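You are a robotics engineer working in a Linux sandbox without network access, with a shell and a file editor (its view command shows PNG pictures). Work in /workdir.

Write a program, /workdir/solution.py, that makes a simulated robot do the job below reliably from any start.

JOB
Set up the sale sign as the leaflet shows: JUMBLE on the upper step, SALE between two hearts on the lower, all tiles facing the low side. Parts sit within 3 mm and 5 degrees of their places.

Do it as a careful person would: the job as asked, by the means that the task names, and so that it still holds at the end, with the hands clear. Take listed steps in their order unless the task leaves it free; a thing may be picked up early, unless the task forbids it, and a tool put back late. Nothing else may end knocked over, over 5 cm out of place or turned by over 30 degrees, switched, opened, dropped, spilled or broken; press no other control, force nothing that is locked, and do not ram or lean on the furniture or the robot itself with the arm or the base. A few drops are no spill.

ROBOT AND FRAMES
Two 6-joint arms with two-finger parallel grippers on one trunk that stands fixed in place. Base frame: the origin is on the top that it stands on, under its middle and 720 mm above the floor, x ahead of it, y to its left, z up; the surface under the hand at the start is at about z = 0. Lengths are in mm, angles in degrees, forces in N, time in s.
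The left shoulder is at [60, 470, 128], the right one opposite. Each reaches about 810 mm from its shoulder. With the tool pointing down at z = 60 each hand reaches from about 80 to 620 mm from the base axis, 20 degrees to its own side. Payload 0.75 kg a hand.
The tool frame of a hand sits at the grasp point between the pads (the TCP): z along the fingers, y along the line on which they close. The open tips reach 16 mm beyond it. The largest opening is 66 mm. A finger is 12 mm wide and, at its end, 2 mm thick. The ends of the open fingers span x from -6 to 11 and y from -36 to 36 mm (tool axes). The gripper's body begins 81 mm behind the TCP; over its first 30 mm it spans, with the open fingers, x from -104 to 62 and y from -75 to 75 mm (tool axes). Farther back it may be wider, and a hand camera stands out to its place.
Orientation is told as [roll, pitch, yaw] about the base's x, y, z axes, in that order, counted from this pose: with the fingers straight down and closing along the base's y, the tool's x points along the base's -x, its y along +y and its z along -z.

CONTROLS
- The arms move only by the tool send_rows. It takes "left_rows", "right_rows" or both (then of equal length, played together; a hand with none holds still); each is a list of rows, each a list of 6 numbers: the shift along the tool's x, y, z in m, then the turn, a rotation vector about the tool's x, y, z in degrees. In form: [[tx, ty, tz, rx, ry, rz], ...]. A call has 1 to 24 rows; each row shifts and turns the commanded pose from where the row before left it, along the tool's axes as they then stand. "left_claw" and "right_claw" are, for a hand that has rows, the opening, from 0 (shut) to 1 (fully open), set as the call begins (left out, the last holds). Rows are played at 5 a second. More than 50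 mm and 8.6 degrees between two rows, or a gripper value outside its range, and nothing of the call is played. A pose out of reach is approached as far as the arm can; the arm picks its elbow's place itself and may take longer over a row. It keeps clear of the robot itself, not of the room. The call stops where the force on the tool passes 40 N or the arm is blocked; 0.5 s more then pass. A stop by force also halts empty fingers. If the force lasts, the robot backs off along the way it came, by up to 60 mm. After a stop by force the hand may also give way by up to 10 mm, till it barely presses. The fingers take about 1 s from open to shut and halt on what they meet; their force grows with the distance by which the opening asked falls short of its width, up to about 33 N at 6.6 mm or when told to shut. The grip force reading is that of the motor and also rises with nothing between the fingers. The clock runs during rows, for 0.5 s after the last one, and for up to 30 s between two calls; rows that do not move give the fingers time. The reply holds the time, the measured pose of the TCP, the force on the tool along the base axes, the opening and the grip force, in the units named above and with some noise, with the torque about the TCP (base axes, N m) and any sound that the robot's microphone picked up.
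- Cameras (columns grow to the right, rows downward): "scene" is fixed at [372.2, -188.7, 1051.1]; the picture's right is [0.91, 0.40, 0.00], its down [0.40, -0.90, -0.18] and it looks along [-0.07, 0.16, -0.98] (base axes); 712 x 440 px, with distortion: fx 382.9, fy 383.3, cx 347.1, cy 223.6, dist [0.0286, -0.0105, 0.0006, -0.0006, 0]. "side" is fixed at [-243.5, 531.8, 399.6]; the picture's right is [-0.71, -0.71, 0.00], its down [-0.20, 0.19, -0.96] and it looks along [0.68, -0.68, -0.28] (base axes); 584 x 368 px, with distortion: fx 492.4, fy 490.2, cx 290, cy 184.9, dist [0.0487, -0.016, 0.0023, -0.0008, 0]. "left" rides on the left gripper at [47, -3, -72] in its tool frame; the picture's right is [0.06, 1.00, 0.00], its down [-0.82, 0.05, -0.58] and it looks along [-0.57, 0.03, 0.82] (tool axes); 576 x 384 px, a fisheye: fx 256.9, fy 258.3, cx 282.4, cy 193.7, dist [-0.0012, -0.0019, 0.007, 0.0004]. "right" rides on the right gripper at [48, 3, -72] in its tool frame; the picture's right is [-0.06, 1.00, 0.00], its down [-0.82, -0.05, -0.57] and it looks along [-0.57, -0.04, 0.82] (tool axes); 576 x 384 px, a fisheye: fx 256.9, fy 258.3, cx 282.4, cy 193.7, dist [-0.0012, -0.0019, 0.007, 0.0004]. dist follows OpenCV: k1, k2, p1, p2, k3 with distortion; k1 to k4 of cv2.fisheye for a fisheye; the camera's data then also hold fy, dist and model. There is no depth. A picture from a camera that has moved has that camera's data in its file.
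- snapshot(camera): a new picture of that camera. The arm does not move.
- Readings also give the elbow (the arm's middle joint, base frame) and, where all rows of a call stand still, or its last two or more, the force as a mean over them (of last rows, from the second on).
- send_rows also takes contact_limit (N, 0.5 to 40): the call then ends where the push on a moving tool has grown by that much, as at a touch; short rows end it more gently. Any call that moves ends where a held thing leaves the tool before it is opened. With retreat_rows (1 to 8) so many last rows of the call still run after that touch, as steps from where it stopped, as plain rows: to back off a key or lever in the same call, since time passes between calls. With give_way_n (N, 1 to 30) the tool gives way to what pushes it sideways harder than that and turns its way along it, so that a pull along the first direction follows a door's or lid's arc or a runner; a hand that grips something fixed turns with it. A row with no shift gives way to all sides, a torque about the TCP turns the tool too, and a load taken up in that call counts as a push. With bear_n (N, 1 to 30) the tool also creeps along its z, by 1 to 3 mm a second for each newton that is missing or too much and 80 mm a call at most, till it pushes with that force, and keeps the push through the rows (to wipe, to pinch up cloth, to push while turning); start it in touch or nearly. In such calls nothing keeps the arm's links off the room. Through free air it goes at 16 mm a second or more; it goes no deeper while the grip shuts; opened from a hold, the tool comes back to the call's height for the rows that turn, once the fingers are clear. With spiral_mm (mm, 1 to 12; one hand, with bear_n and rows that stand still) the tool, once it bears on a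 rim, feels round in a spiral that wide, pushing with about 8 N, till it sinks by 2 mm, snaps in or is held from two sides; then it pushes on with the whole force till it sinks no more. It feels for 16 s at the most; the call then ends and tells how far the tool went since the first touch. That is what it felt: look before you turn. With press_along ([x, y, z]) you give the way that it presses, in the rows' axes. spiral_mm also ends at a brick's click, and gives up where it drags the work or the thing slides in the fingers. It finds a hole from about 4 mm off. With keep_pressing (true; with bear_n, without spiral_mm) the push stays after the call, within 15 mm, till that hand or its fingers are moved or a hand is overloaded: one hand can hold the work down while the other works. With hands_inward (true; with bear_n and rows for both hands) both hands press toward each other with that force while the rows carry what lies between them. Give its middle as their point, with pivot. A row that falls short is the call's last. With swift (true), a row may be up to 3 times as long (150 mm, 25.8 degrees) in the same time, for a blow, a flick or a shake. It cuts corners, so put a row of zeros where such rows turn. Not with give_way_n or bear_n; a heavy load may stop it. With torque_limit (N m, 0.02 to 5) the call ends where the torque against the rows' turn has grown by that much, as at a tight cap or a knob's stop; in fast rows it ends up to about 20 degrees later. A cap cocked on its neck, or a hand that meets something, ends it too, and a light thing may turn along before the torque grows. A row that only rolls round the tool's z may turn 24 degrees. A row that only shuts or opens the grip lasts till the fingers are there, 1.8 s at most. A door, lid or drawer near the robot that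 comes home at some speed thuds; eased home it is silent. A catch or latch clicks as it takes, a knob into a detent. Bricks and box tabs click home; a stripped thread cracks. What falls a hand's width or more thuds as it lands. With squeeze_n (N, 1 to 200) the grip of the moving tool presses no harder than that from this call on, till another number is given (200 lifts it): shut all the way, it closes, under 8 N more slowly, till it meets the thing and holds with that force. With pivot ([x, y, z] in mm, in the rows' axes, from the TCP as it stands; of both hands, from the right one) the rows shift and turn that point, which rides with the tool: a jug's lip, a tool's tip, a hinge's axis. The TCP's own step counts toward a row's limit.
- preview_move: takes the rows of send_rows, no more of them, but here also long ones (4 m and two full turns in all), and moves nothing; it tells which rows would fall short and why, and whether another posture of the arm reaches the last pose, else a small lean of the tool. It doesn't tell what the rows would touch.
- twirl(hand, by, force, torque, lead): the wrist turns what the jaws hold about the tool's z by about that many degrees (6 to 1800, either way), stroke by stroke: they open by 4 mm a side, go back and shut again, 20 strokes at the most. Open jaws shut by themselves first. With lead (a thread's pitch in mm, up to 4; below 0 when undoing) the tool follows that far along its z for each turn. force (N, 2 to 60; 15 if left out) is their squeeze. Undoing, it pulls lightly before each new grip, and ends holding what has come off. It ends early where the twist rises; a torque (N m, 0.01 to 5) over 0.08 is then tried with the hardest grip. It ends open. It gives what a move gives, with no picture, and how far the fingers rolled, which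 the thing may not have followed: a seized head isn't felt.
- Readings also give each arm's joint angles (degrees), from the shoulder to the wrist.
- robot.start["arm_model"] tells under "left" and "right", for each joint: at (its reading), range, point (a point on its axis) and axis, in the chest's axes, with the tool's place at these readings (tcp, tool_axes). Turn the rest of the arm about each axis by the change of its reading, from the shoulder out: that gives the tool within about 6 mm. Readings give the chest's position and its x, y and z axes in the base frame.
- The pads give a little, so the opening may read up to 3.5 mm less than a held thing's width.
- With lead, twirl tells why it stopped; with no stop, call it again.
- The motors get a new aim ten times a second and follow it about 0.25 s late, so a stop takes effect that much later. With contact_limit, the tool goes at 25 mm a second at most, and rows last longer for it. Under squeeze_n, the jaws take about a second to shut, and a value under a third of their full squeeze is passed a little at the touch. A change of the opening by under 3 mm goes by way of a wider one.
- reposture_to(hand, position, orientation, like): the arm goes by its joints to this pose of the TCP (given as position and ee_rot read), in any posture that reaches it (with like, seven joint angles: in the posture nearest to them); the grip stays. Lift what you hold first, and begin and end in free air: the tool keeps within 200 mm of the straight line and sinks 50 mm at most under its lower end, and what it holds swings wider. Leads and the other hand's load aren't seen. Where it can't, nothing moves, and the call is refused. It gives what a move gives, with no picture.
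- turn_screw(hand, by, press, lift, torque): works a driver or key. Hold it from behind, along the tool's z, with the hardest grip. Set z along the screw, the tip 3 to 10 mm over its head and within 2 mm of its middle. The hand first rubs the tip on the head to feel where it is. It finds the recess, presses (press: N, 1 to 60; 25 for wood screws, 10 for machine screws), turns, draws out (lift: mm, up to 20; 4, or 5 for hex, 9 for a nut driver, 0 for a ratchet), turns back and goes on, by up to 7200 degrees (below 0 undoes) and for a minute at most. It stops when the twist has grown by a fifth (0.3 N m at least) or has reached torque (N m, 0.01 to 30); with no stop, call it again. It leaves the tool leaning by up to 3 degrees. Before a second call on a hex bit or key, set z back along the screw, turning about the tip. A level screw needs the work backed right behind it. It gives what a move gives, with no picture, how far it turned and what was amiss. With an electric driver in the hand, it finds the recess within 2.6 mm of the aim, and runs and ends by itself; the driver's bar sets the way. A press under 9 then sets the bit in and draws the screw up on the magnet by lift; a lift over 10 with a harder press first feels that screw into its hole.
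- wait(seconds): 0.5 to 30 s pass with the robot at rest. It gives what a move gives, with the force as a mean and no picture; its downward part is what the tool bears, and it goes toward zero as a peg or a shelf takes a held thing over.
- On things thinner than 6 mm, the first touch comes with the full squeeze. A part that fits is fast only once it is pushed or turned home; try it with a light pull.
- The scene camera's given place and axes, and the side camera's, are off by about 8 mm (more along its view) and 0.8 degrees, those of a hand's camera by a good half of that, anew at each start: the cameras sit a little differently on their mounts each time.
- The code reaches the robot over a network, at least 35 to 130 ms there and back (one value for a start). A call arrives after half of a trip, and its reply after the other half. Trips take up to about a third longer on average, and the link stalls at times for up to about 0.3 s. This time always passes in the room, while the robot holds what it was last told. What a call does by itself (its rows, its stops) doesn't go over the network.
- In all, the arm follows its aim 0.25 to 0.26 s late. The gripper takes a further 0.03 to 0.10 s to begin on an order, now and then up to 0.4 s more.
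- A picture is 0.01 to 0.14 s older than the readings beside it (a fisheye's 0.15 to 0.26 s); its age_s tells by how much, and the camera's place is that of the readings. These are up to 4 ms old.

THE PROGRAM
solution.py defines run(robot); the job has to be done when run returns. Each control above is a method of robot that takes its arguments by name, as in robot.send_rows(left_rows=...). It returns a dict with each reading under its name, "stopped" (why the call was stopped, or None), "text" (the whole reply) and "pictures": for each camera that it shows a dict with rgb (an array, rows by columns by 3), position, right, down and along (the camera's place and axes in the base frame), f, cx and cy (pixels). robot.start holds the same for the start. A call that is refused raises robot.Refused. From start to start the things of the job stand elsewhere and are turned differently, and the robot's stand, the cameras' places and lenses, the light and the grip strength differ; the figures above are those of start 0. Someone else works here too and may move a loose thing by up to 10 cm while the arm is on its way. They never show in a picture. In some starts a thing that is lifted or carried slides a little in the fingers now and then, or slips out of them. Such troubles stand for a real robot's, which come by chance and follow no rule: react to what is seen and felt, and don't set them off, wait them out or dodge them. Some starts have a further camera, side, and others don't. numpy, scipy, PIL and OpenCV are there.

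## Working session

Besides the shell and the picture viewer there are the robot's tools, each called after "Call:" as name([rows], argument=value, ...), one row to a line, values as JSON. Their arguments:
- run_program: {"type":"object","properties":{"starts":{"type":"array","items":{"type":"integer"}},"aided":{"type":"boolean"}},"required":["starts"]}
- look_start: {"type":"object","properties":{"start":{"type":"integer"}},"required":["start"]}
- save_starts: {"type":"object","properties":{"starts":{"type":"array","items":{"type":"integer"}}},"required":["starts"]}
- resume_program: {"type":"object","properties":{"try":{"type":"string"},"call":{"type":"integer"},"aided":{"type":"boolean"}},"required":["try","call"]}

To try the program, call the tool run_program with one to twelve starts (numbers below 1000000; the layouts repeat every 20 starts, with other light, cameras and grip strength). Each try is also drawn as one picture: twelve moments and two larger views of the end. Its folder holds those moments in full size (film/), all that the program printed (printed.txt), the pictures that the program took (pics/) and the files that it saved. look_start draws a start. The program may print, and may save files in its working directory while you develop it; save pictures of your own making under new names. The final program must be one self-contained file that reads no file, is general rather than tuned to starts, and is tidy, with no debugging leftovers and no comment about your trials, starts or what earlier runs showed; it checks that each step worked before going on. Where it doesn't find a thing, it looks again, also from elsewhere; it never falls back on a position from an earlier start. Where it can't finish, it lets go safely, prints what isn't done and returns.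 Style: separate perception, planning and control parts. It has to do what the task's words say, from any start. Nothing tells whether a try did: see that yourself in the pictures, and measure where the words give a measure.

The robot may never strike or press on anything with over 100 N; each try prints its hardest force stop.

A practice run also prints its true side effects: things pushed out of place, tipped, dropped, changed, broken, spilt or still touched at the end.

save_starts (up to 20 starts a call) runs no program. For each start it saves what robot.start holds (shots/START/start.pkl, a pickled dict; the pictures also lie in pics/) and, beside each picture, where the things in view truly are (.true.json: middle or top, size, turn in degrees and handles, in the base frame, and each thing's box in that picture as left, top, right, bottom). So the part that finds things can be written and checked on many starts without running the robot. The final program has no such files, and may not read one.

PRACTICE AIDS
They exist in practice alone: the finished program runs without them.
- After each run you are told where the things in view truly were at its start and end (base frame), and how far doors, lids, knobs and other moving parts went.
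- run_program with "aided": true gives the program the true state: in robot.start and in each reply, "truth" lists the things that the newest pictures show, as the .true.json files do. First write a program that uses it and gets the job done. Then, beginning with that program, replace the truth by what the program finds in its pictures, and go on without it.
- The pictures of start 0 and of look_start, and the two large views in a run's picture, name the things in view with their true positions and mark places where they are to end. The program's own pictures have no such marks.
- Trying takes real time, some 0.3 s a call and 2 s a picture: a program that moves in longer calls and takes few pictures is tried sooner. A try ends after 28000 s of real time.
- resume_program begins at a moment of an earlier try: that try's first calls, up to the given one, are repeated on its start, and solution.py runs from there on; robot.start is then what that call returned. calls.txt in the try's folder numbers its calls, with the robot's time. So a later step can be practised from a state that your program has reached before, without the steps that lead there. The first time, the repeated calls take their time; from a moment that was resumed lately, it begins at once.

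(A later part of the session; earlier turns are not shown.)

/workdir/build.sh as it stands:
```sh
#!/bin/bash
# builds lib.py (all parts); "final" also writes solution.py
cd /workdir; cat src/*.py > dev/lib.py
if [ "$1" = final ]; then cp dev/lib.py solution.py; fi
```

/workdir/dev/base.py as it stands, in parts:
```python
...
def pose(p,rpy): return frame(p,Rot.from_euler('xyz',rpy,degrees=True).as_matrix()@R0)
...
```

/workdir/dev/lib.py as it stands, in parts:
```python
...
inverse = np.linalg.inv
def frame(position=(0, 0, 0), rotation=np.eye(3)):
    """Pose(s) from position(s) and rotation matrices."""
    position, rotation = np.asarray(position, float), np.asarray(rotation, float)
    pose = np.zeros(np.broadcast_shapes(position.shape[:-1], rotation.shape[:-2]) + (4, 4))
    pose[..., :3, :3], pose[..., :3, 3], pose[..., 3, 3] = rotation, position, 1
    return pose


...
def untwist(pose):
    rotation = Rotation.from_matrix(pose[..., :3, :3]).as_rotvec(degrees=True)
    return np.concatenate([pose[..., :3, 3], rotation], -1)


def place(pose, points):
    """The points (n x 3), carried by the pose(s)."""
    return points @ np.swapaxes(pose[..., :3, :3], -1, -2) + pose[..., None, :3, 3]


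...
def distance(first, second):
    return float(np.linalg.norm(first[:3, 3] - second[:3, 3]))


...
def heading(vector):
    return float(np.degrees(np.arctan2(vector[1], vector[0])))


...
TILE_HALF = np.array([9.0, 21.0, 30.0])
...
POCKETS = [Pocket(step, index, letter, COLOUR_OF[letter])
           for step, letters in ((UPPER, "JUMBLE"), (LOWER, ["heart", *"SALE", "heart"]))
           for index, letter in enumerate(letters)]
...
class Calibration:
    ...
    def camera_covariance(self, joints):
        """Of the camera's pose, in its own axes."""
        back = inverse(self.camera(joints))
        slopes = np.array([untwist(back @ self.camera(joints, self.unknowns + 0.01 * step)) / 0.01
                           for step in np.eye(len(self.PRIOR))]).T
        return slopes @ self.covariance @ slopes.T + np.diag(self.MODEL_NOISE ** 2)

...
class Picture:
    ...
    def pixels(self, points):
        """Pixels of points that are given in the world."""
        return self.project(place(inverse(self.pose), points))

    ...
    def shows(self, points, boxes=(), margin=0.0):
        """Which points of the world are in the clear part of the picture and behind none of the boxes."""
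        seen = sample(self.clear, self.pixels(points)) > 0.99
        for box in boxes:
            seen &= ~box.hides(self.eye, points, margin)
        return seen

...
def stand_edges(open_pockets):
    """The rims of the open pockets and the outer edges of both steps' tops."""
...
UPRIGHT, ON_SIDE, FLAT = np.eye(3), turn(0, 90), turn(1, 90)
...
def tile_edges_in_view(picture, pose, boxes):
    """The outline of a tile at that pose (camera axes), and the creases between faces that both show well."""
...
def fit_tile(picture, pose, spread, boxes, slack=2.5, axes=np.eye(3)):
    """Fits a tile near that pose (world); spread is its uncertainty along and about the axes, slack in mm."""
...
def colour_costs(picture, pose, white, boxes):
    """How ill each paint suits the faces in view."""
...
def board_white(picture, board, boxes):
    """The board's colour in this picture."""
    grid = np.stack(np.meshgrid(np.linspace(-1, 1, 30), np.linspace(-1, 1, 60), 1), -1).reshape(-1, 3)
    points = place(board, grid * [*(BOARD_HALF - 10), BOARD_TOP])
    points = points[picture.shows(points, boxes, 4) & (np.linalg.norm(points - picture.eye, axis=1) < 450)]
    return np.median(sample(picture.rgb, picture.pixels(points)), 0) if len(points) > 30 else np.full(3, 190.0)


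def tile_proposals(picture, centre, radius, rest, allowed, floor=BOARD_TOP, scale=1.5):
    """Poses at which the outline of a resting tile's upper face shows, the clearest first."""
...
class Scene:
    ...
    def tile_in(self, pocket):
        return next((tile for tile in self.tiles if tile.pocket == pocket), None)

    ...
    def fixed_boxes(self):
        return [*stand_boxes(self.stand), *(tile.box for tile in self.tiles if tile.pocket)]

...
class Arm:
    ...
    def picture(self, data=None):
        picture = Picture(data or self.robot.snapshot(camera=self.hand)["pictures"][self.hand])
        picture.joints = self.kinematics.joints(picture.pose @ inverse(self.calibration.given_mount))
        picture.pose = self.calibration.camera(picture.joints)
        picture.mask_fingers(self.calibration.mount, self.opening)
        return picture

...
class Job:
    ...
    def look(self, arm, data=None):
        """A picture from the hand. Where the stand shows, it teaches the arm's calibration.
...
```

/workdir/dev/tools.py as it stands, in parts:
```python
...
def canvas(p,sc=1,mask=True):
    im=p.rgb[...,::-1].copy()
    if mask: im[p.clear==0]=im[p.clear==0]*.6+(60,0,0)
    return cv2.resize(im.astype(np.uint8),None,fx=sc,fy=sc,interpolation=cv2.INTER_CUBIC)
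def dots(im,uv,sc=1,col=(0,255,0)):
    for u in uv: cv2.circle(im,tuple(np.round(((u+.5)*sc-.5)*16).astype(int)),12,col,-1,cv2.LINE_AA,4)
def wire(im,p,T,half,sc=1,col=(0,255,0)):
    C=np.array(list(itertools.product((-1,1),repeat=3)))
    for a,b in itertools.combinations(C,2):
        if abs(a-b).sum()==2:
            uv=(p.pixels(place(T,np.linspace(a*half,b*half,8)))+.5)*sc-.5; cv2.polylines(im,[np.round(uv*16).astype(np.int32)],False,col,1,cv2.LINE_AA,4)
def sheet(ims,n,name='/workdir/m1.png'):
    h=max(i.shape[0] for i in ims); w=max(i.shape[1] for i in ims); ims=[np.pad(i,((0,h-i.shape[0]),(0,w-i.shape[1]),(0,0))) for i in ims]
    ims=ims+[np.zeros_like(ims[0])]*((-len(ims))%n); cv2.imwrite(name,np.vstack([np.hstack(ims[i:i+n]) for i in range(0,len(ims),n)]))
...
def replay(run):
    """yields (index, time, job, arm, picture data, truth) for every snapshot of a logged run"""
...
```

```bash
cd /workdir && cat src/70_job.py; cat dev/devrun.py dev/rec.py dev/tools.py dev/v.py; cat solution.py
```

```text
# ======================================================================================
# The job
# ======================================================================================

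# Hand poses in the stand's frame that show the stand from several sides and the tiles at each end.
LEFT_SURVEY = [((-85, 270, 230), 0, 0), ((60, 330, 240), -90, 0), ((-90, 170, 210), -60, 15)]
RIGHT_SURVEY = [((-10, -20, 210), 90, 15), ((-60, -90, 200), 30, -10), ((60, -330, 240), 90, 0), ((-85, -270, 230), 0, 0)]
SURE = 0.7      # enough evidence for a tile's face or top


class Job:
    def __init__(self, robot):
        self.robot = robot
        self.arms = {hand: Arm(robot, hand) for hand in ("right", "left")}
        self.scene = Scene()
        self.planner = Planner(self.scene, {hand: arm.calibration for hand, arm in self.arms.items()})
        self.surveyed = False

    # ---- moving about ----

    @staticmethod
    def carried_points(arm, opening):
        points = hand_points(opening)
        return points if arm.tile is None else np.vstack([points, place(inverse(arm.grip.pose), TILE_POINTS)])

    def travel(self, arm, tool, opening=None):
        """Takes the hand to a pose by a way that keeps clear of everything."""
        for other in self.arms.values():
            if other is not arm:
                self.make_way(other, tool)
        points = self.carried_points(arm, max(arm.opening, opening or 0))
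        legs = self.planner.route(arm.hand, arm.joints, tool, points, self.planner.obstacles(arm.tile))
        if legs is None:
            raise Mishap(f"no clear way for the {arm.hand} hand")
        for leg in legs:
            arm.follow(leg, opening if leg is legs[-1] else None)
        if opening and abs(arm.opening - opening) > 1.5:
            arm.set_opening(opening)

    def make_way(self, arm, tool):
        """Parks the arm if its hand is near the pose that the other one is bound for."""
        if distance(arm.tool, tool) < 400:
            self.park(arm)

    def park(self, arm):
        foot = arm.calibration.foot[:3, 3]
        parked = tool_pose(foot + [260, 0, 230], 0)
        if distance(arm.tool, parked) > 40:
            legs = self.planner.route(arm.hand, arm.joints, parked, hand_points(arm.opening), self.planner.obstacles())
            if legs is None:
                raise Mishap(f"no clear way to park the {arm.hand} hand")
            for leg in legs:
                arm.follow(leg)

    def go_straight(self, arm, tool, step=12.0, **options):
        path = self.planner.line(arm.hand, arm.tool, tool, step)
        if path is None:
            raise Mishap(f"the {arm.hand} hand cannot reach there")
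        arm.follow(path, **options)

    # ---- looking ----

    def look(self, arm, data=None):
        """A picture from the hand. Where the stand shows, it teaches the arm's calibration.

        Once the work has begun the stand may have slid, so from then on its place is learnt too.
        """
        picture, calibration, scene = arm.picture(data), arm.calibration, self.scene
        held = [] if arm.tile is None else [Box(arm.tool @ inverse(arm.grip.pose), TILE_HALF + 2)]
        slide = slide_covariance(picture.pose, scene.stand, 1.5, 0.5) * self.surveyed
        fit = scene.fit_stand(picture, scene.stand, calibration.camera_covariance(picture.joints) + slide, held, arm.tile)
        picture.stand = fit
        if is_stand(fit):
            calibration.learn_camera(picture.joints, scene.stand @ inverse(fit.pose), fit.covariance + 100 * slide)
            picture.pose = calibration.camera(picture.joints)
            if self.surveyed:
                scene.note_stand(picture, fit)
        return picture

    def find_mount(self, arm):
        mount = see_mount(arm.picture(self.robot.start["pictures"][arm.hand]), arm.calibration.given_mount, arm.opening)
        if mount:
            arm.calibration.learn_mount(*mount)

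    def find_stand(self):
        for arm in self.arms.values():
            picture = arm.picture(self.robot.start["pictures"][arm.hand])
            rough = rough_stand(picture)
            if rough is not None:
                stand = self.scene.discover_stand(picture, rough, arm.calibration.camera_covariance(picture.joints))
                if stand is not None:
                    return stand
        return None

    def get_bearings(self):
        """Finds stand, board and tiles, and calibrates both arms on the way."""
        scene = self.scene
        for arm in self.arms.values():
            self.find_mount(arm)
        scene.stand = self.find_stand()
        pictures = []
        for arm in self.arms.values():
            arm.calibration.anchor = scene.stand
            pictures.append((arm, self.look(arm, self.robot.start["pictures"][arm.hand])))
        scene.board = board_under([picture for _, picture in pictures], scene.stand)
        for arm, views in ((self.arms["left"], LEFT_SURVEY), (self.arms["right"], RIGHT_SURVEY)):
            for position, yaw, tilt in views:
                tool = scene.stand @ tool_pose(position, yaw, tilt)
                try:
                    self.travel(arm, self.planner.within_reach(arm.hand, tool))
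                except Mishap:
                    continue
                pictures.append((arm, self.look(arm)))
        for arm, picture in pictures:
            picture.pose = arm.calibration.camera(picture.joints)
        scene.board = board_under([picture for _, picture in pictures], scene.stand)
        for _, picture in pictures:
            scene.note_tiles(picture, picture.middle(), 230)
        for tile in scene.tiles:
            if not tile.upright and tile.top < 2:
                tile.pose = tile.pose @ frame(rotation=turn(0, 180))
            tile.top = 2.0
        self.surveyed = True

    def view(self, point, bearings, slant, reach, without=None):
        """A picture of the point by whichever hand can take it; None if neither can."""
        joints = {hand: arm.joints for hand, arm in self.arms.items()}
        choice = self.planner.viewpoint(self.arms, joints, point, bearings, slant, reach, without)
        if choice is None:
            return None
        arm = self.arms[choice[0]]
        self.travel(arm, choice[1], FULL_OPENING)
        return self.look(arm)

    def read_face(self, tile):
        """Looks at the tile's broad side, to tell its face from its back and its top from its foot."""
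        normal = tile.pose[:3, 0]
        if abs(normal[2]) > 0.7:
            bearings, slant = np.arange(0, 360, 45), 15
        else:
            sides = (0,) if tile.face > SURE else (0, 180)
            bearings, slant = [heading(normal) + side + off for side in sides for off in (-25, 0, 25)], 45
        picture = self.view(tile.pose[:3, 3], bearings, slant, 200, tile)
        if picture is None:
            raise Mishap(f"no hand can look at the {tile.colour} tile")
        self.scene.note_tiles(picture, tile.pose[:3, 3], 130, (resting(tile.pose),))

    def search(self, colour, near):
        """Looks over the board, the nearest places first, till a loose tile of that colour shows."""
        scene = self.scene
        grid = np.array(list(itertools.product((-110, 0, 110), (-280, -140, 0, 140, 280), [BOARD_TOP + 20])))
        points = sorted(place(scene.board, grid), key=lambda point: np.linalg.norm(point - near))
        for point in [np.array([*near[:2], BOARD_TOP + 20]), *points]:
            picture = self.view(point, np.arange(0, 360, 45), 15, 260)
            if picture is not None:
                scene.note_tiles(picture, point, 170, (UPRIGHT, FLAT, ON_SIDE))
                if scene.candidates(colour):
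                    return
        raise Mishap(f"no {colour} tile is to be seen")

    # ---- handling tiles ----

    def take(self, arm, tile, grip):
        """Grips the tile and lifts it a little. Returns False, with nothing touched, if it isn't where it was."""
        expected = tile.pose
        self.travel(arm, raised(expected @ grip.pose, HOVER), grip.opening)
        seen = self.scene.note_tiles(self.look(arm), expected[:3, 3], 110, (resting(expected),))
        if tile not in seen or angle_between(tile.pose, expected) > 20:
            if tile not in seen:
                self.scene.doubt(tile, 0.7)
            return False
        tool = tile.pose @ grip.pose
        arm.settle(raised(tool, HOVER), 3.0)
        self.go_straight(arm, tool)
        if distance(arm.tool, tool) > 7:
            raise Mishap("the fingers did not get round the tile")
        arm.settle(tool, 3.0, 1)
        in_hand = inverse(tile.pose) @ arm.tool
        arm.set_opening(0)
        if abs(arm.opening - (grip.width - 1.5)) > 3.5:
            raise Mishap(f"the fingers closed to {arm.opening} mm")
        arm.tile, arm.grip = tile, grip.slid_to(in_hand)
        return True

    def sight_held(self, arm):
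        """Looks at the held tile and corrects the grip by what shows; returns the picture."""
        picture = self.look(arm)
        fit = see_held_tile(picture, arm.calibration.mount, inverse(arm.grip.pose))
        if fit.share < 0.5:
            raise Mishap("the tile doesn't show in the fingers")
        arm.grip = Grip(inverse(arm.calibration.mount @ fit.pose), arm.grip.width)
        return picture

    def release(self, arm, opening):
        """Lets go and rises clear of the tile."""
        tile = arm.tile
        tile.pose, tile.precision = arm.tool @ inverse(arm.grip.pose), 0.0
        arm.set_opening(opening)
        arm.tile = None
        self.go_straight(arm, raised(arm.tool, HOVER))

    def set_down(self, arm, goal):
        self.travel(arm, raised(goal @ arm.grip.pose, 25))
        self.sight_held(arm)
        arm.settle(raised(goal @ arm.grip.pose, 25), 3.0, 1)
        self.go_straight(arm, raised(goal @ arm.grip.pose, -1), 7, touching=True)
        tile = arm.tile
        self.release(arm, arm.grip.opening)
        tile.pose = laid_level(tile.pose)

    def corner_offset(self, arm, pocket):
        """Where the held tile's leading corner is, seen from the pocket's corner."""
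        return (inverse(pocket_corner(self.scene.stand, pocket)) @ arm.tool @ inverse(arm.grip.pose) @ LEADING_CORNER)[:3, 3]

    def enter(self, arm, pocket):
        """One go at the pocket; True if the tile is home."""
        def path(rows, shift=(0, 0, 0)):
            joints = arm.calibration.joints(entry_tools(self.scene.stand, pocket, arm.grip, np.add(rows, [*shift, 0])))
            if np.isnan(joints).any():
                raise Mishap("the pocket is out of reach")
            return joints

        self.travel(arm, entry_tools(self.scene.stand, pocket, arm.grip, ENTRY_LOOK)[0])
        if not is_stand(self.sight_held(arm).stand):
            raise Mishap("the stand doesn't show where it was")
        arm.follow(path(ENTRY_APPROACH))
        arm.follow(path(ENTRY_CATCH), touching=True)
        if self.corner_offset(arm, pocket)[2] < -4.5:
            arm.follow(path(ENTRY_HOME), touching=True)
            if self.corner_offset(arm, pocket)[2] < -10:
                return True
        self.go_straight(arm, raised(arm.tool, 25), 6)
        return False

    def seat(self, arm, pocket):
        if not any(self.enter(arm, pocket) for _ in range(3)):
            raise Mishap(f"{pocket} did not go in")
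        tile = arm.tile
        self.release(arm, SEAT_OPENING)
        tile.pose, tile.pocket = self.scene.stand @ pocket.seat, pocket
        if not self.scene.sits_well(tile, self.look(arm)):
            print(f"{pocket} does not look seated")

    # ---- the steps ----

    def advance(self, pocket):
        """The next step toward filling the pocket."""
        candidates = self.scene.candidates(pocket.colour)
        if not candidates:
            return self.search(pocket.colour, self.scene.last_seen.get(pocket.colour, self.scene.stand[:3, 3]))
        tile = candidates[0]
        if tile.face < SURE or (tile.top < SURE and tile.pose[2, 0] < 0.7):
            return self.read_face(tile)
        move = self.planner.next_move(tile, pocket)
        if move is None:
            raise Mishap(f"the {tile.colour} tile cannot be gripped")
        arm = self.arms[move.hand]
        if self.take(arm, tile, move.grip):
            self.seat(arm, pocket) if move.to_pocket else self.set_down(arm, move.goal)

    def recover(self):
        """Empties the hands after a mishap, and raises them."""
        for arm in self.arms.values():
            if arm.tile and abs(arm.opening - arm.grip.width) > 6:
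                arm.tile.pose = arm.tool
                self.scene.doubt(arm.tile, 2)
                arm.tile = None
            if arm.tile:
                raise SystemError("still holding")
            elif arm.tool[2, 3] < 110:
                arm.set_opening(max(arm.opening + 10, 40))
                self.go_straight(arm, raised(arm.tool, HOVER))

    def fill(self, pocket):
        for _ in range(14):
            if self.scene.tile_in(pocket):
                return
            try:
                self.advance(pocket)
            except Mishap as mishap:
                print(f"{pocket}: {mishap}")
                self.recover()

    def work(self):
        self.get_bearings()
        for pocket in POCKETS:
            self.fill(pocket)
        for arm in self.arms.values():
            self.park(arm)


def run(robot):
    Job(robot).work()
"""dev wrapper: runs lib.Job with diagnostics written to out.txt"""
import sys; sys.path.insert(0,'/workdir/dev')
import lib, traceback, builtins
from tools import *
from rec import Rec
F=None; RB=None
def log(*a): F.write(f'{RB.t:5.0f} '+' '.join(str(x) for x in a)+'\n'); F.flush()
def fmt(v): return ' '.join(f'{x:.1f}' for x in v)
def wrap(cls,name,before=None,after=None):
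    f=getattr(cls,name)
    def g(self,*a,**k):
        if before: before(self,*a,**k)
        r=f(self,*a,**k)
        if after: after(self,r,*a,**k)
        return r
    setattr(cls,name,g)
def snap(j): RB.mark('state',n=sum(e[0]=='snapshot' for e in RB.log),state=pickle.dumps((j.scene,{h:(a.calibration,a.joints,a.opening,a.grip,a.tile and j.scene.tiles.index(a.tile)) for h,a in j.arms.items()})))
def install():
    lib.print=lambda *a: (log('PRINT',*a),builtins.print(*a))
    wrap(Job,'get_bearings',after=lambda j,r: (log('bearings',len(j.scene.tiles),'tiles',[len(a.calibration.sightings) for a in j.arms.values()],' '.join(f'{t.colour[:3]}:{t.trust:.1f}/{t.face:.1f}' for t in j.scene.tiles)),setattr(j,'stand0',j.scene.stand)))
    wrap(Job,'look',before=lambda j,*a: snap(j))
    def tk(j,arm,tile,grip): j._p=tile.pose
    wrap(Job,'take',before=tk,after=lambda j,r,arm,tile,grip: log('take',arm.hand,tile.colour,r,f'w{grip.width:.0f}/{arm.opening} moved',fmt(untwist(inverse(j._p)@tile.pose)[[0,1,5]]),'at',fmt(tile.pose[:3,3]),'off',fmt(untwist(inverse(grip.pose)@arm.grip.pose)[[0,2,4]]) if r else ''))
    def sh(j,arm): j._g=arm.grip.pose
    wrap(Job,'sight_held',before=sh,after=lambda j,p,arm: log('  held',fmt(untwist(inverse(j._g)@arm.grip.pose)),f'stand {p.stand.matched}/{p.stand.tried}',fmt(untwist(inverse(j.stand0)@j.scene.stand)[[0,1,5]])))
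    wrap(Job,'corner_offset',after=lambda j,r,*a: log('  corner',fmt(r)))
    wrap(Job,'read_face',after=lambda j,r,t: log('read_face',t.colour,f'{t.face:.1f} {t.top:.1f}'))
    wrap(Job,'search',before=lambda j,c,n: log('search',c,fmt(n)))
    wrap(Job,'set_down',after=lambda j,r,arm,g: log('set_down',fmt(g[:3,3])))
    wrap(Scene,'sits_well',after=lambda s,r,t,p: log('  sits',t.pocket,r,f'{s.last_fit[0].matched}/{s.last_fit[0].tried}',fmt(s.last_fit[1]),f'stand {p.stand.matched}/{p.stand.tried}'))
def run(robot,main=None):
    global F,RB
    F=open('out.txt','w'); RB=Rec(robot); install()
    try: (main or lib.run)(RB)
    except Exception: traceback.print_exc(file=F); print('EXCEPTION')
    RB.save(); F.close()
"""dev only: records calls, and prints against the truth"""
import pickle, time, numpy as np
class Rec:
    def __init__(s,robot): s.robot=robot; s.start=robot.start; s.Refused=robot.Refused; s.log=[('start',None,robot.start)]; s.truth=robot.start.get('truth'); s.t=0; s.last=None
    def __getattr__(s,n):
        def f(**k):
            r=getattr(s.robot,n)(**k); s.log.append((n,k,r))
            if 't' in r: s.t=r['t']; s.last=r
            if r.get('truth'): s.truth=r['truth']
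            return r
        return f
    def mark(s,name,**k): s.log.append(('mark:'+name,k,None))
    def save(s): pickle.dump(s.log,open('log.pkl','wb'))
import sys,pickle,json,time; sys.path.insert(0,'/workdir/dev')
from lib import *
np.set_printoptions(linewidth=200,suppress=True,precision=2)
def truth(s):
    th={}
    for c in['scene','left','right','side']:
        for t in json.load(open(f'/workdir/shots/{s%20}/pics/000_{c}.true.json'))['things']: th[(t['name'],tuple(t['centre']))]=t
    return list(th.values())
def true_stand(T): c=[t for t in T if 'stand' in t['name']][0]; return frame((*c['centre'][:2],0),turn(2,c['yaw']+90))
def true_tiles(T): return [(t['name'].split()[0].replace('heart','white'),frame(t['centre'],turn(2,t['yaw']+90))) for t in T if 'tile' in t['name']]
def start(s): return pickle.load(open(f'/workdir/shots/{s}/start.pkl','rb'))
def canvas(p,sc=1,mask=True):
    im=p.rgb[...,::-1].copy()
    if mask: im[p.clear==0]=im[p.clear==0]*.6+(60,0,0)
    return cv2.resize(im.astype(np.uint8),None,fx=sc,fy=sc,interpolation=cv2.INTER_CUBIC)
def dots(im,uv,sc=1,col=(0,255,0)):
    for u in uv: cv2.circle(im,tuple(np.round(((u+.5)*sc-.5)*16).astype(int)),12,col,-1,cv2.LINE_AA,4)
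def wire(im,p,T,half,sc=1,col=(0,255,0)):
    C=np.array(list(itertools.product((-1,1),repeat=3)))
    for a,b in itertools.combinations(C,2):
        if abs(a-b).sum()==2:
            uv=(p.pixels(place(T,np.linspace(a*half,b*half,8)))+.5)*sc-.5; cv2.polylines(im,[np.round(uv*16).astype(np.int32)],False,col,1,cv2.LINE_AA,4)
def sheet(ims,n,name='/workdir/m1.png'):
    h=max(i.shape[0] for i in ims); w=max(i.shape[1] for i in ims); ims=[np.pad(i,((0,h-i.shape[0]),(0,w-i.shape[1]),(0,0))) for i in ims]
    ims=ims+[np.zeros_like(ims[0])]*((-len(ims))%n); cv2.imwrite(name,np.vstack([np.hstack(ims[i:i+n]) for i in range(0,len(ims),n)]))
def loadset(name='set1'):
    for s,h,i,p in pickle.load(open(f'/workdir/dev/{name}.pkl','rb')):
        q=Picture.__new__(Picture); q.__dict__.update(p.__dict__); q.rgb=p.rgb.astype(np.float32); q.clear=p.clear.astype(np.float32); yield s,h,i,q
class FakeRobot:
    def __init__(s,start): s.start=start
def replay(run):
    """yields (index, time, job, arm, picture data, truth) for every snapshot of a logged run"""
    L=pickle.load(open(f'/workdir/runs/{run}/log.pkl','rb')); n=0; t=0; state=None
    for i,(name,kw,r) in enumerate(L):
        if r and 't' in r: t=r['t']
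        if name=='mark:state': state=kw['state']
        if name=='snapshot':
            n+=1; hand=kw['camera']
            if hand not in('left','right'): continue
            j=Job(FakeRobot(L[0][2])); sc,arms=pickle.loads(state); j.scene=sc; j.surveyed=len(sc.tiles)>0
            for h,(c,q,o,g,ti) in arms.items():
                a=j.arms[h]; a.calibration,a.joints,a.opening,a.grip=c,q,o,g; a.tile=None if ti is None else sc.tiles[ti]
            j.planner=Planner(sc,{h:a.calibration for h,a in j.arms.items()})
            tr=r.get('truth') or next((e[2]['truth'] for e in L[i:] if e[2] and e[2].get('truth')),None)
            yield n,t,j,j.arms[hand],r['pictures'][hand],tr
"""v.py run:t run:t ... : shows the pictures nearest those times with the scene's tiles"""
from tools import *
ims=[]
for a in sys.argv[1:]:
    run,ts=a.split(':'); R=list(replay(run))
    for t in ts.split(','):
        n,tt,j,arm,d,tr=min(R,key=lambda e:abs(e[1]-float(t))); p=j.look(arm,d); im=canvas(p,1.3,False)
        for x in j.scene.tiles:
            if x is not arm.tile and distance(x.pose,p.pose)<400: wire(im,p,x.pose,TILE_HALF,1.3)
        P=place(j.scene.stand,stand_edges([k for k in POCKETS if not j.scene.tile_in(k)]).points[::2]); dots(im,p.pixels(P[p.shows(P)]),1.3,(255,255,0))
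        cv2.putText(im,f'{run} {tt:.0f} {arm.hand} {p.stand.matched}/{p.stand.tried}',(5,20),0,.6,(0,255,255),2); ims.append(im[:440,40:-40])
sheet(ims,min(3,len(ims)))
import sys; sys.path.insert(0,'/workdir/dev')
from devrun import run
```

View /workdir/start0/pics/000_scene.png

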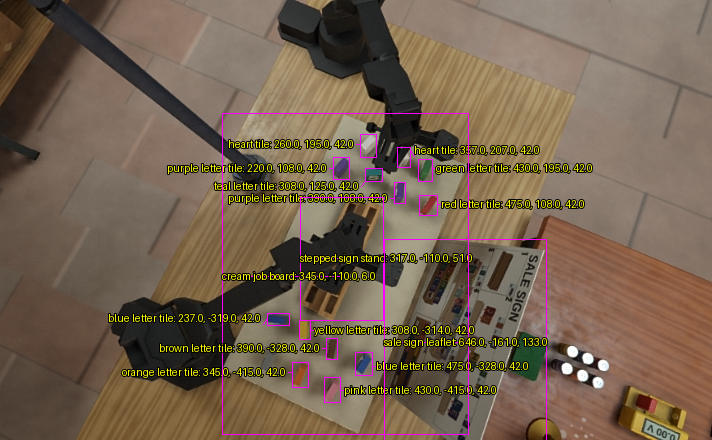

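```bash
cd /workdir && cat runs/007_start4/out.txt | cut -c1-170 | head -120; ls runs/007_start4
```

```text
   38 bearings 15 tiles [5, 4] yel:1.0/2.6 blu:1.0/2.2 whi:0.8/0.5 red:0.8/2.8 whi:1.0/0.0 gre:0.8/2.1 pur:0.9/0.6 pur:1.0/0.9 tea:1.0/2.3 whi:0.1/0.0 gre:0.7/1.3 blu:0.8
   53 take left red True w18/17.1 moved 2.5 -1.9 -4.4 at 536.4 102.0 43.4 off 0.4 0.4 0.0
   61   held -0.9 0.2 4.1 -0.0 0.2 0.2 stand 49/55 0.0 0.0 -0.0
   66 set_down 259.9 12.4 42.0
   82 take right red True w18/16.9 moved -1.6 -2.2 1.2 at 257.5 13.3 40.5 off -2.1 -1.7 -0.5
   87   held 0.5 -0.2 2.9 -0.2 1.1 0.0 stand 111/116 1.4 -1.2 0.2
   91   corner -1.5 1.5 -4.0
   97   held -0.1 -0.0 0.0 -0.3 2.2 0.1 stand 108/133 0.5 -2.2 0.0
  100   corner -0.8 2.0 -4.8
  102   corner -0.3 2.4 -12.1
  105   sits J in pocket 1 of the upper step True 51/60 -0.8 -0.8 1.8 -0.3 1.5 -0.0 stand 92/119
  117 take right orange True w18/16.9 moved 1.1 -1.9 -0.2 at 404.1 -416.7 42.6 off -0.3 0.5 0.0
  131   held 1.7 -0.0 2.4 0.2 0.8 -0.1 stand 168/183 0.5 -1.1 0.1
  135   corner -0.9 1.4 -3.9
  142   held 0.1 -0.1 -0.1 -0.6 0.6 -0.2 stand 172/188 0.5 -1.0 0.2
  146   corner -1.0 1.2 -3.1
  152   held -0.2 -0.0 0.2 -0.1 0.8 -0.1 stand 168/183 0.7 -1.1 0.2
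  156   corner -0.9 1.7 -3.1
  158 PRINT U in pocket 2 of the upper step: U in pocket 2 of the upper step did not go in
Traceback (most recent call last):
  File "/workdir/dev/lib.py", line 1725, in fill
    self.advance(pocket)
    ~~~~~~~~~~~~^^^^^^^^
  File "/workdir/dev/lib.py", line 1705, in advance
    self.seat(arm, pocket) if move.to_pocket else self.set_down(arm, move.goal)
    ~~~~~~~~~^^^^^^^^^^^^^
  File "/workdir/dev/lib.py", line 1683, in seat
    raise Mishap(f"{pocket} did not go in")
lib.Mishap: U in pocket 2 of the upper step did not go in

During handling of the above exception, another exception occurred:

Traceback (most recent call last):
  File "/workdir/dev/devrun.py", line 34, in run
    try: (main or lib.run)(RB)
         ~~~~~~~~~~~~~~~~~^^^^
  File "/workdir/dev/lib.py", line 1739, in run
    Job(robot).work()
    ~~~~~~~~~~~~~~~^^
  File "/workdir/dev/lib.py", line 1733, in work
    self.fill(pocket)
    ~~~~~~~~~^^^^^^^^
  File "/workdir/dev/lib.py", line 1728, in fill
    self.recover()
    ~~~~~~~~~~~~^^
  File "/workdir/dev/lib.py", line 1715, in recover
    raise SystemError("still holding")
SystemError: still holding
calls.txt
film
film.png
log.pkl
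out.txt
pics
printed.txt
solution.py
```

```bash
cd /workdir && ./build.sh && cat runs/007_start0/out.txt | cut -c1-150 | head -70; echo; cat runs/007_start11/out.txt | cut -c1-150 | head -90
```

```text
   39 bearings 15 tiles [5, 4] yel:1.0/0.9 bro:0.7/1.2 tea:1.0/2.3 red:1.0/2.9 whi:1.0/0.5 gre:0.9/2.0 whi:1.0/2.9 pur:1.0/2.8 pur:0.5/0.6 red:0.2/0.0
   55 take left red True w42/40.9 moved 0.7 3.8 1.6 at 486.7 106.2 45.5 off 1.6 -0.7 0.1
   63   held -0.2 0.0 2.2 0.1 0.5 0.1 stand 165/171 1.6 1.9 -0.8
   68 set_down 210.0 6.3 42.0
   82 take right red False w18/40.0 moved -0.0 -0.0 -0.0 at 210.3 6.6 42.0 off 
   82 search red 210.3 6.6 42.0
   89 read_face red 2.0 0.0
   89 PRINT J in pocket 1 of the upper step: no hand can look at the red tile
   89 PRINT J in pocket 1 of the upper step: no hand can look at the red tile
   89 PRINT J in pocket 1 of the upper step: no hand can look at the red tile
   89 PRINT J in pocket 1 of the upper step: no hand can look at the red tile
   89 PRINT J in pocket 1 of the upper step: no hand can look at the red tile
   89 PRINT J in pocket 1 of the upper step: no hand can look at the red tile
   89 PRINT J in pocket 1 of the upper step: no hand can look at the red tile
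   89 PRINT J in pocket 1 of the upper step: no hand can look at the red tile
   89 PRINT J in pocket 1 of the upper step: no hand can look at the red tile
   89 PRINT J in pocket 1 of the upper step: no hand can look at the red tile
   99 take right orange True w18/16.8 moved -1.8 2.5 -0.1 at 342.5 -415.9 42.2 off -0.9 0.2 -0.4
  106   held -1.1 -0.0 3.5 0.4 -0.1 -0.1 stand 151/159 0.5 3.2 -0.2
  110   corner 0.8 -3.2 -7.5
  111   corner 1.0 -2.4 -12.2
  114   sits U in pocket 2 of the upper step True 56/60 -0.0 0.3 1.5 -1.0 -0.2 -0.0 stand 164/191
  126 take right yellow True w18/16.8 moved -1.0 -2.2 0.7 at 307.6 -316.5 41.6 off 0.9 -0.4 -0.1
  133   held 0.4 0.0 4.1 0.6 -0.4 -0.1 stand 146/158 1.5 -1.7 -0.1
  136   corner -0.8 1.3 -7.2
  138   corner -0.9 1.8 -12.2
  141   sits M in pocket 3 of the upper step True 56/60 0.1 0.4 3.0 -0.8 -0.5 -0.6 stand 178/213
  157 take left green True w18/16.8 moved -3.5 -7.9 -0.4 at 438.9 186.8 42.6 off 1.5 0.7 0.2
  166   held -3.5 0.1 5.2 0.1 -0.7 0.0 stand 101/114 3.8 0.2 -0.1
  171 set_down 208.5 -83.7 42.0
  193 take right green True w18/16.8 moved -5.0 -2.5 0.2 at 198.2 -88.1 40.2 off -0.6 1.7 0.2
  200   held -0.6 -0.2 3.3 -0.4 -0.5 -0.2 stand 142/156 0.6 -1.6 -0.1
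  204   corner -0.7 1.3 -7.8
  205   corner -1.0 1.2 -12.6
  209   sits B in pocket 4 of the upper step True 49/60 0.5 -0.2 3.1 -2.1 -1.3 -0.6 stand 184/218
  219 take right blue True w18/16.8 moved 0.2 1.0 -0.0 at 235.2 -318.9 41.1 off 1.2 -0.1 0.2
  230   held 1.7 -0.2 4.5 -0.2 0.2 -0.1 stand 154/171 0.5 -1.0 -0.0
  233   corner -1.3 0.8 -7.8
  234   corner -1.3 1.0 -12.3
  238   sits L in pocket 5 of the upper step True 53/60 0.4 -0.0 3.4 -1.8 -1.1 -0.5 stand 211/257
  252 take left purple True w18/16.8 moved 0.8 -1.2 -0.0 at 399.1 105.1 42.4 off -0.3 -1.6 -0.2
  261   held 1.0 -0.0 5.2 -0.1 -0.9 0.1 stand 104/115 3.6 0.2 -0.1
  266 set_down 208.5 -83.7 42.0
  286 take right purple True w18/16.8 moved -4.6 -2.2 -0.0 at 200.2 -86.8 40.8 off 1.0 0.7 0.5
  294   held -1.1 -0.0 4.7 0.3 -0.5 -0.1 stand 107/152 0.2 -4.0 -0.0
  298   corner 1.3 3.2 -0.5
  304   held 0.2 -0.0 -0.1 -0.5 -0.4 -0.3 stand 109/152 -0.1 -4.2 -0.0
  307   corner -1.0 3.9 -6.7
  308   corner -1.2 3.6 -12.1
  312   sits E in pocket 6 of the upper step True 53/60 0.7 0.1 3.1 -2.4 -1.6 -0.5 stand 175/225
  318 read_face white 2.3 3.8
  326 take left white True w18/16.8 moved -0.1 0.1 -1.4 at 269.9 194.2 43.4 off -1.6 -2.0 -0.3
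  342   held -2.6 0.1 1.3 -0.1 -0.1 0.1 stand 88/108 2.0 1.1 -0.1
  347 set_down 208.5 -83.7 42.0
  368 take right white True w18/16.8 moved -4.6 -2.7 -1.0 at 206.8 -85.8 40.9 off 0.2 0.4 0.1
  373   held -0.6 0.0 3.2 0.4 -0.4 -0.1 stand 66/117 0.3 -1.8 0.0
  373 PRINT heart in pocket 1 of the lower step: the stand doesn't show where it was
Traceback (most recent call last):
  File "/workdir/dev/lib.py", line 1725, in fill
    self.advance(pocket)
    ~~~~~~~~~~~~^^^^^^^^
  File "/workdir/dev/lib.py", line 1705, in advance
    self.seat(arm, pocket) if move.to_pocket else self.set_down(arm, move.goal)
    ~~~~~~~~~^^^^^^^^^^^^^
  File "/workdir/dev/lib.py", line 1682, in seat
    if not any(self.enter(arm, pocket) for _ in range(3)):
           ~~~^^^^^^^^^^^^^^^^^^^^^^^^^^^^^^^^^^^^^^^^^^^
  File "/workdir/dev/lib.py", line 1682, in <genexpr>
    if not any(self.enter(arm, pocket) for _ in range(3)):
               ~~~~~~~~~~^^^^^^^^^^^^^

   35 bearings 14 tiles [5, 4] yel:1.0/1.9 tea:1.0/2.5 gre:0.9/2.3 pur:1.0/0.6 pur:1.0/1.7 red:0.6/1.4 whi:1.0/2.9 whi:0.7/0.0 gre:0.8/1.3 blu:0.6/0.0
   52 take left red True w42/40.7 moved 2.1 -0.4 0.8 at 548.7 72.0 45.6 off 0.3 0.3 0.2
   60   held 0.7 -0.1 4.1 0.0 -0.7 0.0 stand 185/216 1.7 0.2 -0.2
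   66 set_down 258.0 -50.4 42.0
   83 take right red True w18/16.9 moved -1.2 -3.1 1.1 at 254.7 -51.9 40.5 off 2.1 0.9 0.5
   87   held -1.5 -0.1 3.5 0.1 0.4 0.1 stand 110/118 3.0 0.3 0.4
   91   corner -0.4 0.5 -1.9
   94   held 0.0 -0.0 0.2 0.1 -0.5 -0.0 stand 117/128 0.9 -0.2 0.4
   98   corner -1.3 0.9 -8.2
   99   corner -1.1 1.1 -13.4
  103   sits J in pocket 1 of the upper step True 50/60 -0.8 -0.0 1.2 -1.8 1.8 -0.2 stand 103/116
  114 take right orange True w18/16.9 moved -0.8 2.6 -0.5 at 406.6 -470.3 42.3 off -0.7 1.3 -0.5
  123   held -1.7 0.1 0.8 0.5 0.2 -0.3 stand 153/163 -0.0 -0.2 0.3
  126   corner -1.0 0.9 -7.2
  128   corner -1.1 1.2 -13.8
  131   sits U in pocket 2 of the upper step True 51/60 -0.8 -0.4 2.3 -0.7 1.6 -0.6 stand 152/158
  142 take right yellow True w18/16.9 moved -2.3 0.2 -6.5 at 365.2 -384.4 42.9 off -1.7 0.4 -0.4
  151   held -0.9 0.4 -5.6 0.8 -0.4 -0.6 stand 150/154 -0.2 0.3 0.2
  154   corner -0.6 0.7 -8.1
  156   corner -0.8 1.1 -13.8
  158   sits M in pocket 3 of the upper step True 49/60 0.3 0.4 2.7 -0.5 -0.6 -0.2 stand 156/186
  173 take left green True w18/16.9 moved -1.2 -2.5 0.5 at 481.9 136.8 43.8 off -0.4 -2.0 0.2
  181   held -3.1 0.0 2.5 0.0 -1.5 -0.0 stand 62/83 1.8 -0.8 -0.1
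  186 set_down 258.0 -50.4 42.0
  206 take right green True w18/16.9 moved -2.9 -0.3 0.2 at 251.0 -52.1 40.8 off -0.3 -0.7 0.3
  213   held -1.9 0.0 -3.3 0.3 -0.9 -0.2 stand 158/165 -0.3 0.2 0.3
  217   corner -0.7 0.8 -6.9
  218   corner -1.1 0.9 -13.4
  220   sits B in pocket 4 of the upper step True 51/60 -0.9 -0.1 3.0 -0.9 1.5 -0.4 stand 169/189
  230 take right blue True w18/16.9 moved 0.5 -0.9 -1.9 at 279.6 -387.0 43.2 off -0.9 1.2 -0.4
  237   held 0.0 0.2 0.5 0.2 -0.8 -0.3 stand 157/160 -0.6 0.5 0.3
  241   corner -0.3 0.5 -8.6
  242   corner -0.6 0.9 -13.4
  244   sits L in pocket 5 of the upper step True 53/60 -0.9 -0.0 2.4 -2.4 1.6 -0.0 stand 192/226
  261 take left purple True w18/16.9 moved -1.0 -2.4 -0.3 at 443.8 51.1 43.1 off -5.9 -1.4 -0.6
  269   held -1.8 -0.1 1.2 -0.4 -1.6 0.4 stand 70/87 2.0 -1.1 0.1
  275 set_down 258.0 -50.4 42.0
  296 take right purple True w18/16.9 moved -3.0 -0.8 0.2 at 254.1 -53.0 41.2 off -1.2 2.6 0.2
  304   held -0.5 -0.1 1.3 0.2 -0.8 -0.2 stand 127/147 -1.0 0.8 0.4
  308   corner -0.7 -0.0 -8.9
  309   corner -1.0 -0.2 -12.7
  312   sits E in pocket 6 of the upper step True 47/49 -0.8 -0.0 2.2 -2.1 1.7 -0.2 stand 160/208
  322 take left white True w18/16.9 moved 0.5 2.2 0.1 at 396.3 137.5 42.6 off -1.6 -0.4 0.0
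  333   held -2.6 -0.0 2.5 0.4 -2.3 0.1 stand 62/81 1.9 1.7 0.1
  339 set_down 258.0 -50.4 42.0
  354 take right white False w18/40.0 moved -0.0 -0.0 -0.0 at 253.2 -52.4 42.0 off 
  365 read_face white 2.5 2.9
  374 take left white True w18/16.9 moved 2.5 -3.6 1.5 at 298.0 152.7 42.7 off 3.1 1.3 -0.3
  383   held -0.1 -0.4 9.4 -1.2 -1.8 0.6 stand 81/100 0.8 -1.6 -0.3
  386 PRINT heart in pocket 1 of the lower step: the left arm was stopped: stopped in row 6 (left hand): the force on the tool passed its limit at 47 
Traceback (most recent call last):
  File "/workdir/dev/lib.py", line 1725, in fill
    self.advance(pocket)
    ~~~~~~~~~~~~^^^^^^^^
  File "/workdir/dev/lib.py", line 1705, in advance
    self.seat(arm, pocket) if move.to_pocket else self.set_down(arm, move.goal)
                                                  ~~~~~~~~~~~~~^^^^^^^^^^^^^^^^
  File "/workdir/dev/devrun.py", line 13, in g
    r=f(self,*a,**k)
  File "/workdir/dev/lib.py", line 1652, in set_down
    self.go_straight(arm, raised(goal @ arm.grip.pose, -1), 7, touching=True)
    ~~~~~~~~~~~~~~~~^^^^^^^^^^^^^^^^^^^^^^^^^^^^^^^^^^^^^^^^^^^^^^^^^^^^^^^^^
  File "/workdir/dev/lib.py", line 1505, in go_straight
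    arm.follow(path, **options)
    ~~~~~~~~~~^^^^^^^^^^^^^^^^^
  File "/workdir/dev/lib.py", line 1430, in follow
    raise Mishap(f"the {self.hand} arm was stopped: {stopped}")
lib.Mishap: the left arm was stopped: stopped in row 6 (left hand): the force on the tool passed its limit at 47 N (the readings are from after the st

During handling of the above exception, another exception occurred:

Traceback (most recent call last):
  File "/workdir/dev/devrun.py", line 34, in run
    try: (main or lib.run)(RB)
         ~~~~~~~~~~~~~~~~~^^^^
  File "/workdir/dev/lib.py", line 1739, in run
    Job(robot).work()
    ~~~~~~~~~~~~~~~^^
  File "/workdir/dev/lib.py", line 1733, in work
    self.fill(pocket)
    ~~~~~~~~~^^^^^^^^
  File "/workdir/dev/lib.py", line 1728, in fill
    self.recover()
    ~~~~~~~~~~~~^^
  File "/workdir/dev/lib.py", line 1715, in recover
    raise SystemError("still holding")
SystemError: still holding
```

```bash
cd /workdir/dev && cat > t1.py <<'EOF'
from tools import *
for run,t in (('007_start0',82),('007_start11',354)):
    n,tt,j,arm,d,tr=min(replay(run),key=lambda e:abs(e[1]-t)); p=j.look(arm,d); sc=j.scene
    tile=min(sc.tiles,key=lambda x:distance(x.pose,arm.tool)); c=tile.pose[:3,3]; fixed=sc.fixed_boxes(); white=board_white(p,sc.board,fixed)
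    print(run,tt,tile.colour,c,'white',white,'stand',p.stand.matched,p.stand.tried)
    P=tile_proposals(p,c,110,UPRIGHT,lambda x:np.ones(len(x),bool))
    for q in [tile.pose]+[q for q in P if distance(q,tile.pose)<15][:3]:
        for spread in ((8,8,1.2,.3,.3,12),(8,8,3,.7,.7,12)):
            f=fit_tile(p,q,spread,fixed); whole=len(tile_edges_in_view(p,inverse(p.pose)@f.pose,()).points)
            cc=colour_costs(p,f.pose,white,fixed)
            print(q[:3,3],f.matched,f.tried,whole,untwist(inverse(tile.pose)@f.pose),cc and {k:round(v,2) for k,v in sorted(cc.items(),key=lambda e:e[1])[:3]})
EOF
python t1.py
```

```text
007_start0 81.7 red [210.31   6.6   42.  ] white [108.28  92.32  85.43] stand 109 135
[210.31   6.6   42.  ] 19 71 71 [-0.54 -1.86 -0.27 -0.12  0.14 -2.55] {'red': np.float64(0.59), 'orange': np.float64(2.77), 'brown': np.float64(3.48)}
[210.31   6.6   42.  ] 23 71 71 [-1.36 -3.49  4.24  0.46  0.81 -1.  ] {'red': np.float64(0.6), 'orange': np.float64(2.78), 'brown': np.float64(3.47)}
[205.81   5.1   42.  ] 27 71 71 [  -3.68   -2.09   -1.89    0.23    0.14 -175.95] {'red': np.float64(0.6), 'orange': np.float64(2.8), 'brown': np.float64(3.5)}
[205.81   5.1   42.  ] 33 71 71 [  -3.36   -1.82   -2.33    1.42    0.74 -176.68] {'red': np.float64(0.6), 'orange': np.float64(2.8), 'brown': np.float64(3.5)}
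[223.81   5.1   42.  ] 13 71 71 [ 13.2    6.91  -0.58  -0.08  -0.08 172.02] {'board': np.float64(0.95), 'white': np.float64(1.27), 'grey': np.float64(2.56)}
[223.81   5.1   42.  ] 22 71 71 [ 13.25   7.32  -1.77  -0.17  -0.67 170.97] {'board': np.float64(1.01), 'white': np.float64(1.32), 'grey': np.float64(2.59)}
[216.31   2.1   42.  ] 20 96 96 [ 7.37 -1.37 -0.38 -0.09 -0.16 31.3 ] {'board': np.float64(1.79), 'white': np.float64(2.04), 'brown': np.float64(2.74)}
[216.31   2.1   42.  ] 29 96 96 [ 7.47 -0.98 -1.13 -0.43 -0.57 30.84] {'board': np.float64(1.75), 'white': np.float64(2.01), 'brown': np.float64(2.73)}
007_start11 353.5 white [253.19 -52.44  42.  ] white [175.35 168.38 161.95] stand 85 102
[253.19 -52.44  42.  ] 23 71 71 [-1.53  1.5  -0.44  0.11  0.15  1.  ] {'white': np.float64(0.81), 'board': np.float64(0.87), 'grey': np.float64(1.16)}
[253.19 -52.44  42.  ] 66 71 71 [-3.24 -1.6  -3.33 -0.28 -0.24 -0.62] {'white': np.float64(0.83), 'board': np.float64(0.9), 'grey': np.float64(1.16)}
[260.69 -64.44  42.  ] 26 83 82 [  7.83 -12.21   0.28   0.1   -0.02 126.46] {'white': np.float64(0.21), 'board': np.float64(0.26), 'brown': np.float64(1.11)}
[260.69 -64.44  42.  ] 29 85 85 [  8.   -11.87  -0.72   1.15   0.34 125.68] {'white': np.float64(0.14), 'board': np.float64(0.14), 'brown': np.float64(1.03)}
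[250.19 -64.44  42.  ] 35 71 71 [ -3.74 -12.09  -0.95   0.01  -0.03  -0.35] {'white': np.float64(0.54), 'board': np.float64(0.67), 'brown': np.float64(0.93)}
[250.19 -64.44  42.  ] 43 71 71 [ -3.56 -12.16  -2.9    0.33   0.03  -0.29] {'white': np.float64(0.5), 'board': np.float64(0.59), 'brown': np.float64(1.1)}
[254.69 -44.94  42.  ] 18 71 70 [ 2.71  7.4   1.36 -0.07  0.   91.56] {'white': np.float64(0.05), 'board': np.float64(0.2), 'grey': np.float64(1.76)}
[254.69 -44.94  42.  ] 18 70 70 [ 2.69  7.4   1.77 -0.32 -0.11 92.2 ] {'white': np.float64(0.03), 'board': np.float64(0.24), 'grey': np.float64(1.71)}
```

```bash
cd /workdir/dev && cat > t1.py <<'EOF'
from tools import *
ims=[]
for run,t in (('007_start0',82),('007_start11',354)):
    n,tt,j,arm,d,tr=min(replay(run),key=lambda e:abs(e[1]-t)); p0=arm.picture(d).pose; print('cov',np.sqrt(np.diag(arm.calibration.camera_covariance(arm.joints))),arm.joints); p=j.look(arm,d); sc=j.scene
    print('look moved',untwist(inverse(p0)@p.pose),'fit vs now',untwist(inverse(p.pose)@sc.stand@inverse(p.stand.pose)),'fit sd',np.sqrt(np.diag(p.stand.covariance)))
    print('unk',arm.calibration.unknowns)
    tile=min(sc.tiles,key=lambda x:distance(x.pose,arm.tool)); c=tile.pose[:3,3]; fixed=sc.fixed_boxes()
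    print('stand est',sc.stand[:3,3],heading(sc.stand[:,0]),'true',[ (t['centre'],t['yaw']) for t in tr if 'stand' in t['name'] or np.linalg.norm(t['centre']-c)<30])
    best=max((fit_tile(p,frame((x,y,z))@tile.pose,(8,8,5,.7,.7,12),fixed,4) for x in(-4,0,4) for y in (-4,0,4) for z in(-5,0,5)),key=lambda f:f.matched)
    print(best.matched,best.tried,best.pose[:3,3],untwist(inverse(tile.pose)@best.pose))
    im=canvas(p,1.6,False); wire(im,p,best.pose,TILE_HALF,1.6)
    P=place(p.pose@p.stand.pose,stand_edges([k for k in POCKETS if not j.scene.tile_in(k)]).points[::2]); dots(im,p.pixels(P[p.shows(P)]),1.6,(255,255,0)); ims.append(im)
sheet(ims,2)
EOF
python t1.py
```

```text
cov [0.99 0.89 1.04 0.18 0.2  0.23] [74.81 20.93 87.29 -6.22 58.82 17.36]
look moved [ 0.24  0.34 -0.31 -0.07 -0.   -0.05] fit vs now [-0.13  0.15 -0.32 -0.06  0.04  0.01] fit sd [1.11 1.59 1.62 0.5  0.59 0.31]
unk [-0.41 -0.64  1.17  1.13 -2.18 -1.33 -0.31 -0.46  5.18 -0.33 -0.09 -0.23 -1.05  0.24  2.82  0.02 -0.02  0.05 -0.55 -0.81 -0.88]
stand est [ 320.91 -109.62    0.  ] -0.9207544675750262 true [([200.0, 5.0, 42.0], -120.0), ([317.0, -110.0, 51.0], -90.0)]
70 71 [206.34   8.39  37.94] [-4.33 -0.49 -4.06 -0.74 -0.23 -0.23]
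cov [0.8  0.72 0.61 0.13 0.13 0.13] [ 64.75  24.99  78.54   1.58  78.77 -26.06]
look moved [ 0.09  0.1  -0.1   0.   -0.02 -0.02] fit vs now [ 0.29  0.3  -0.59 -0.04 -0.07 -0.1 ] fit sd [1.96 2.74 1.94 0.78 0.84 0.68]
unk [ 0.14  0.29  1.02 -1.23 -3.46  1.39 -0.94 -1.68  5.58 -0.12 -0.59  0.08  1.92  1.06  3.96 -0.25  0.18  0.05 -1.66 -3.02  1.39]
stand est [ 373.58 -166.5     0.  ] 1.3896064091667082 true [([246.0, -46.0, 42.0], -90.0), ([367.0, -160.0, 51.0], -90.0)]
66 71 [249.95 -54.03  38.21] [-3.26 -1.54 -3.79 -0.3  -0.23 -0.4 ]
```

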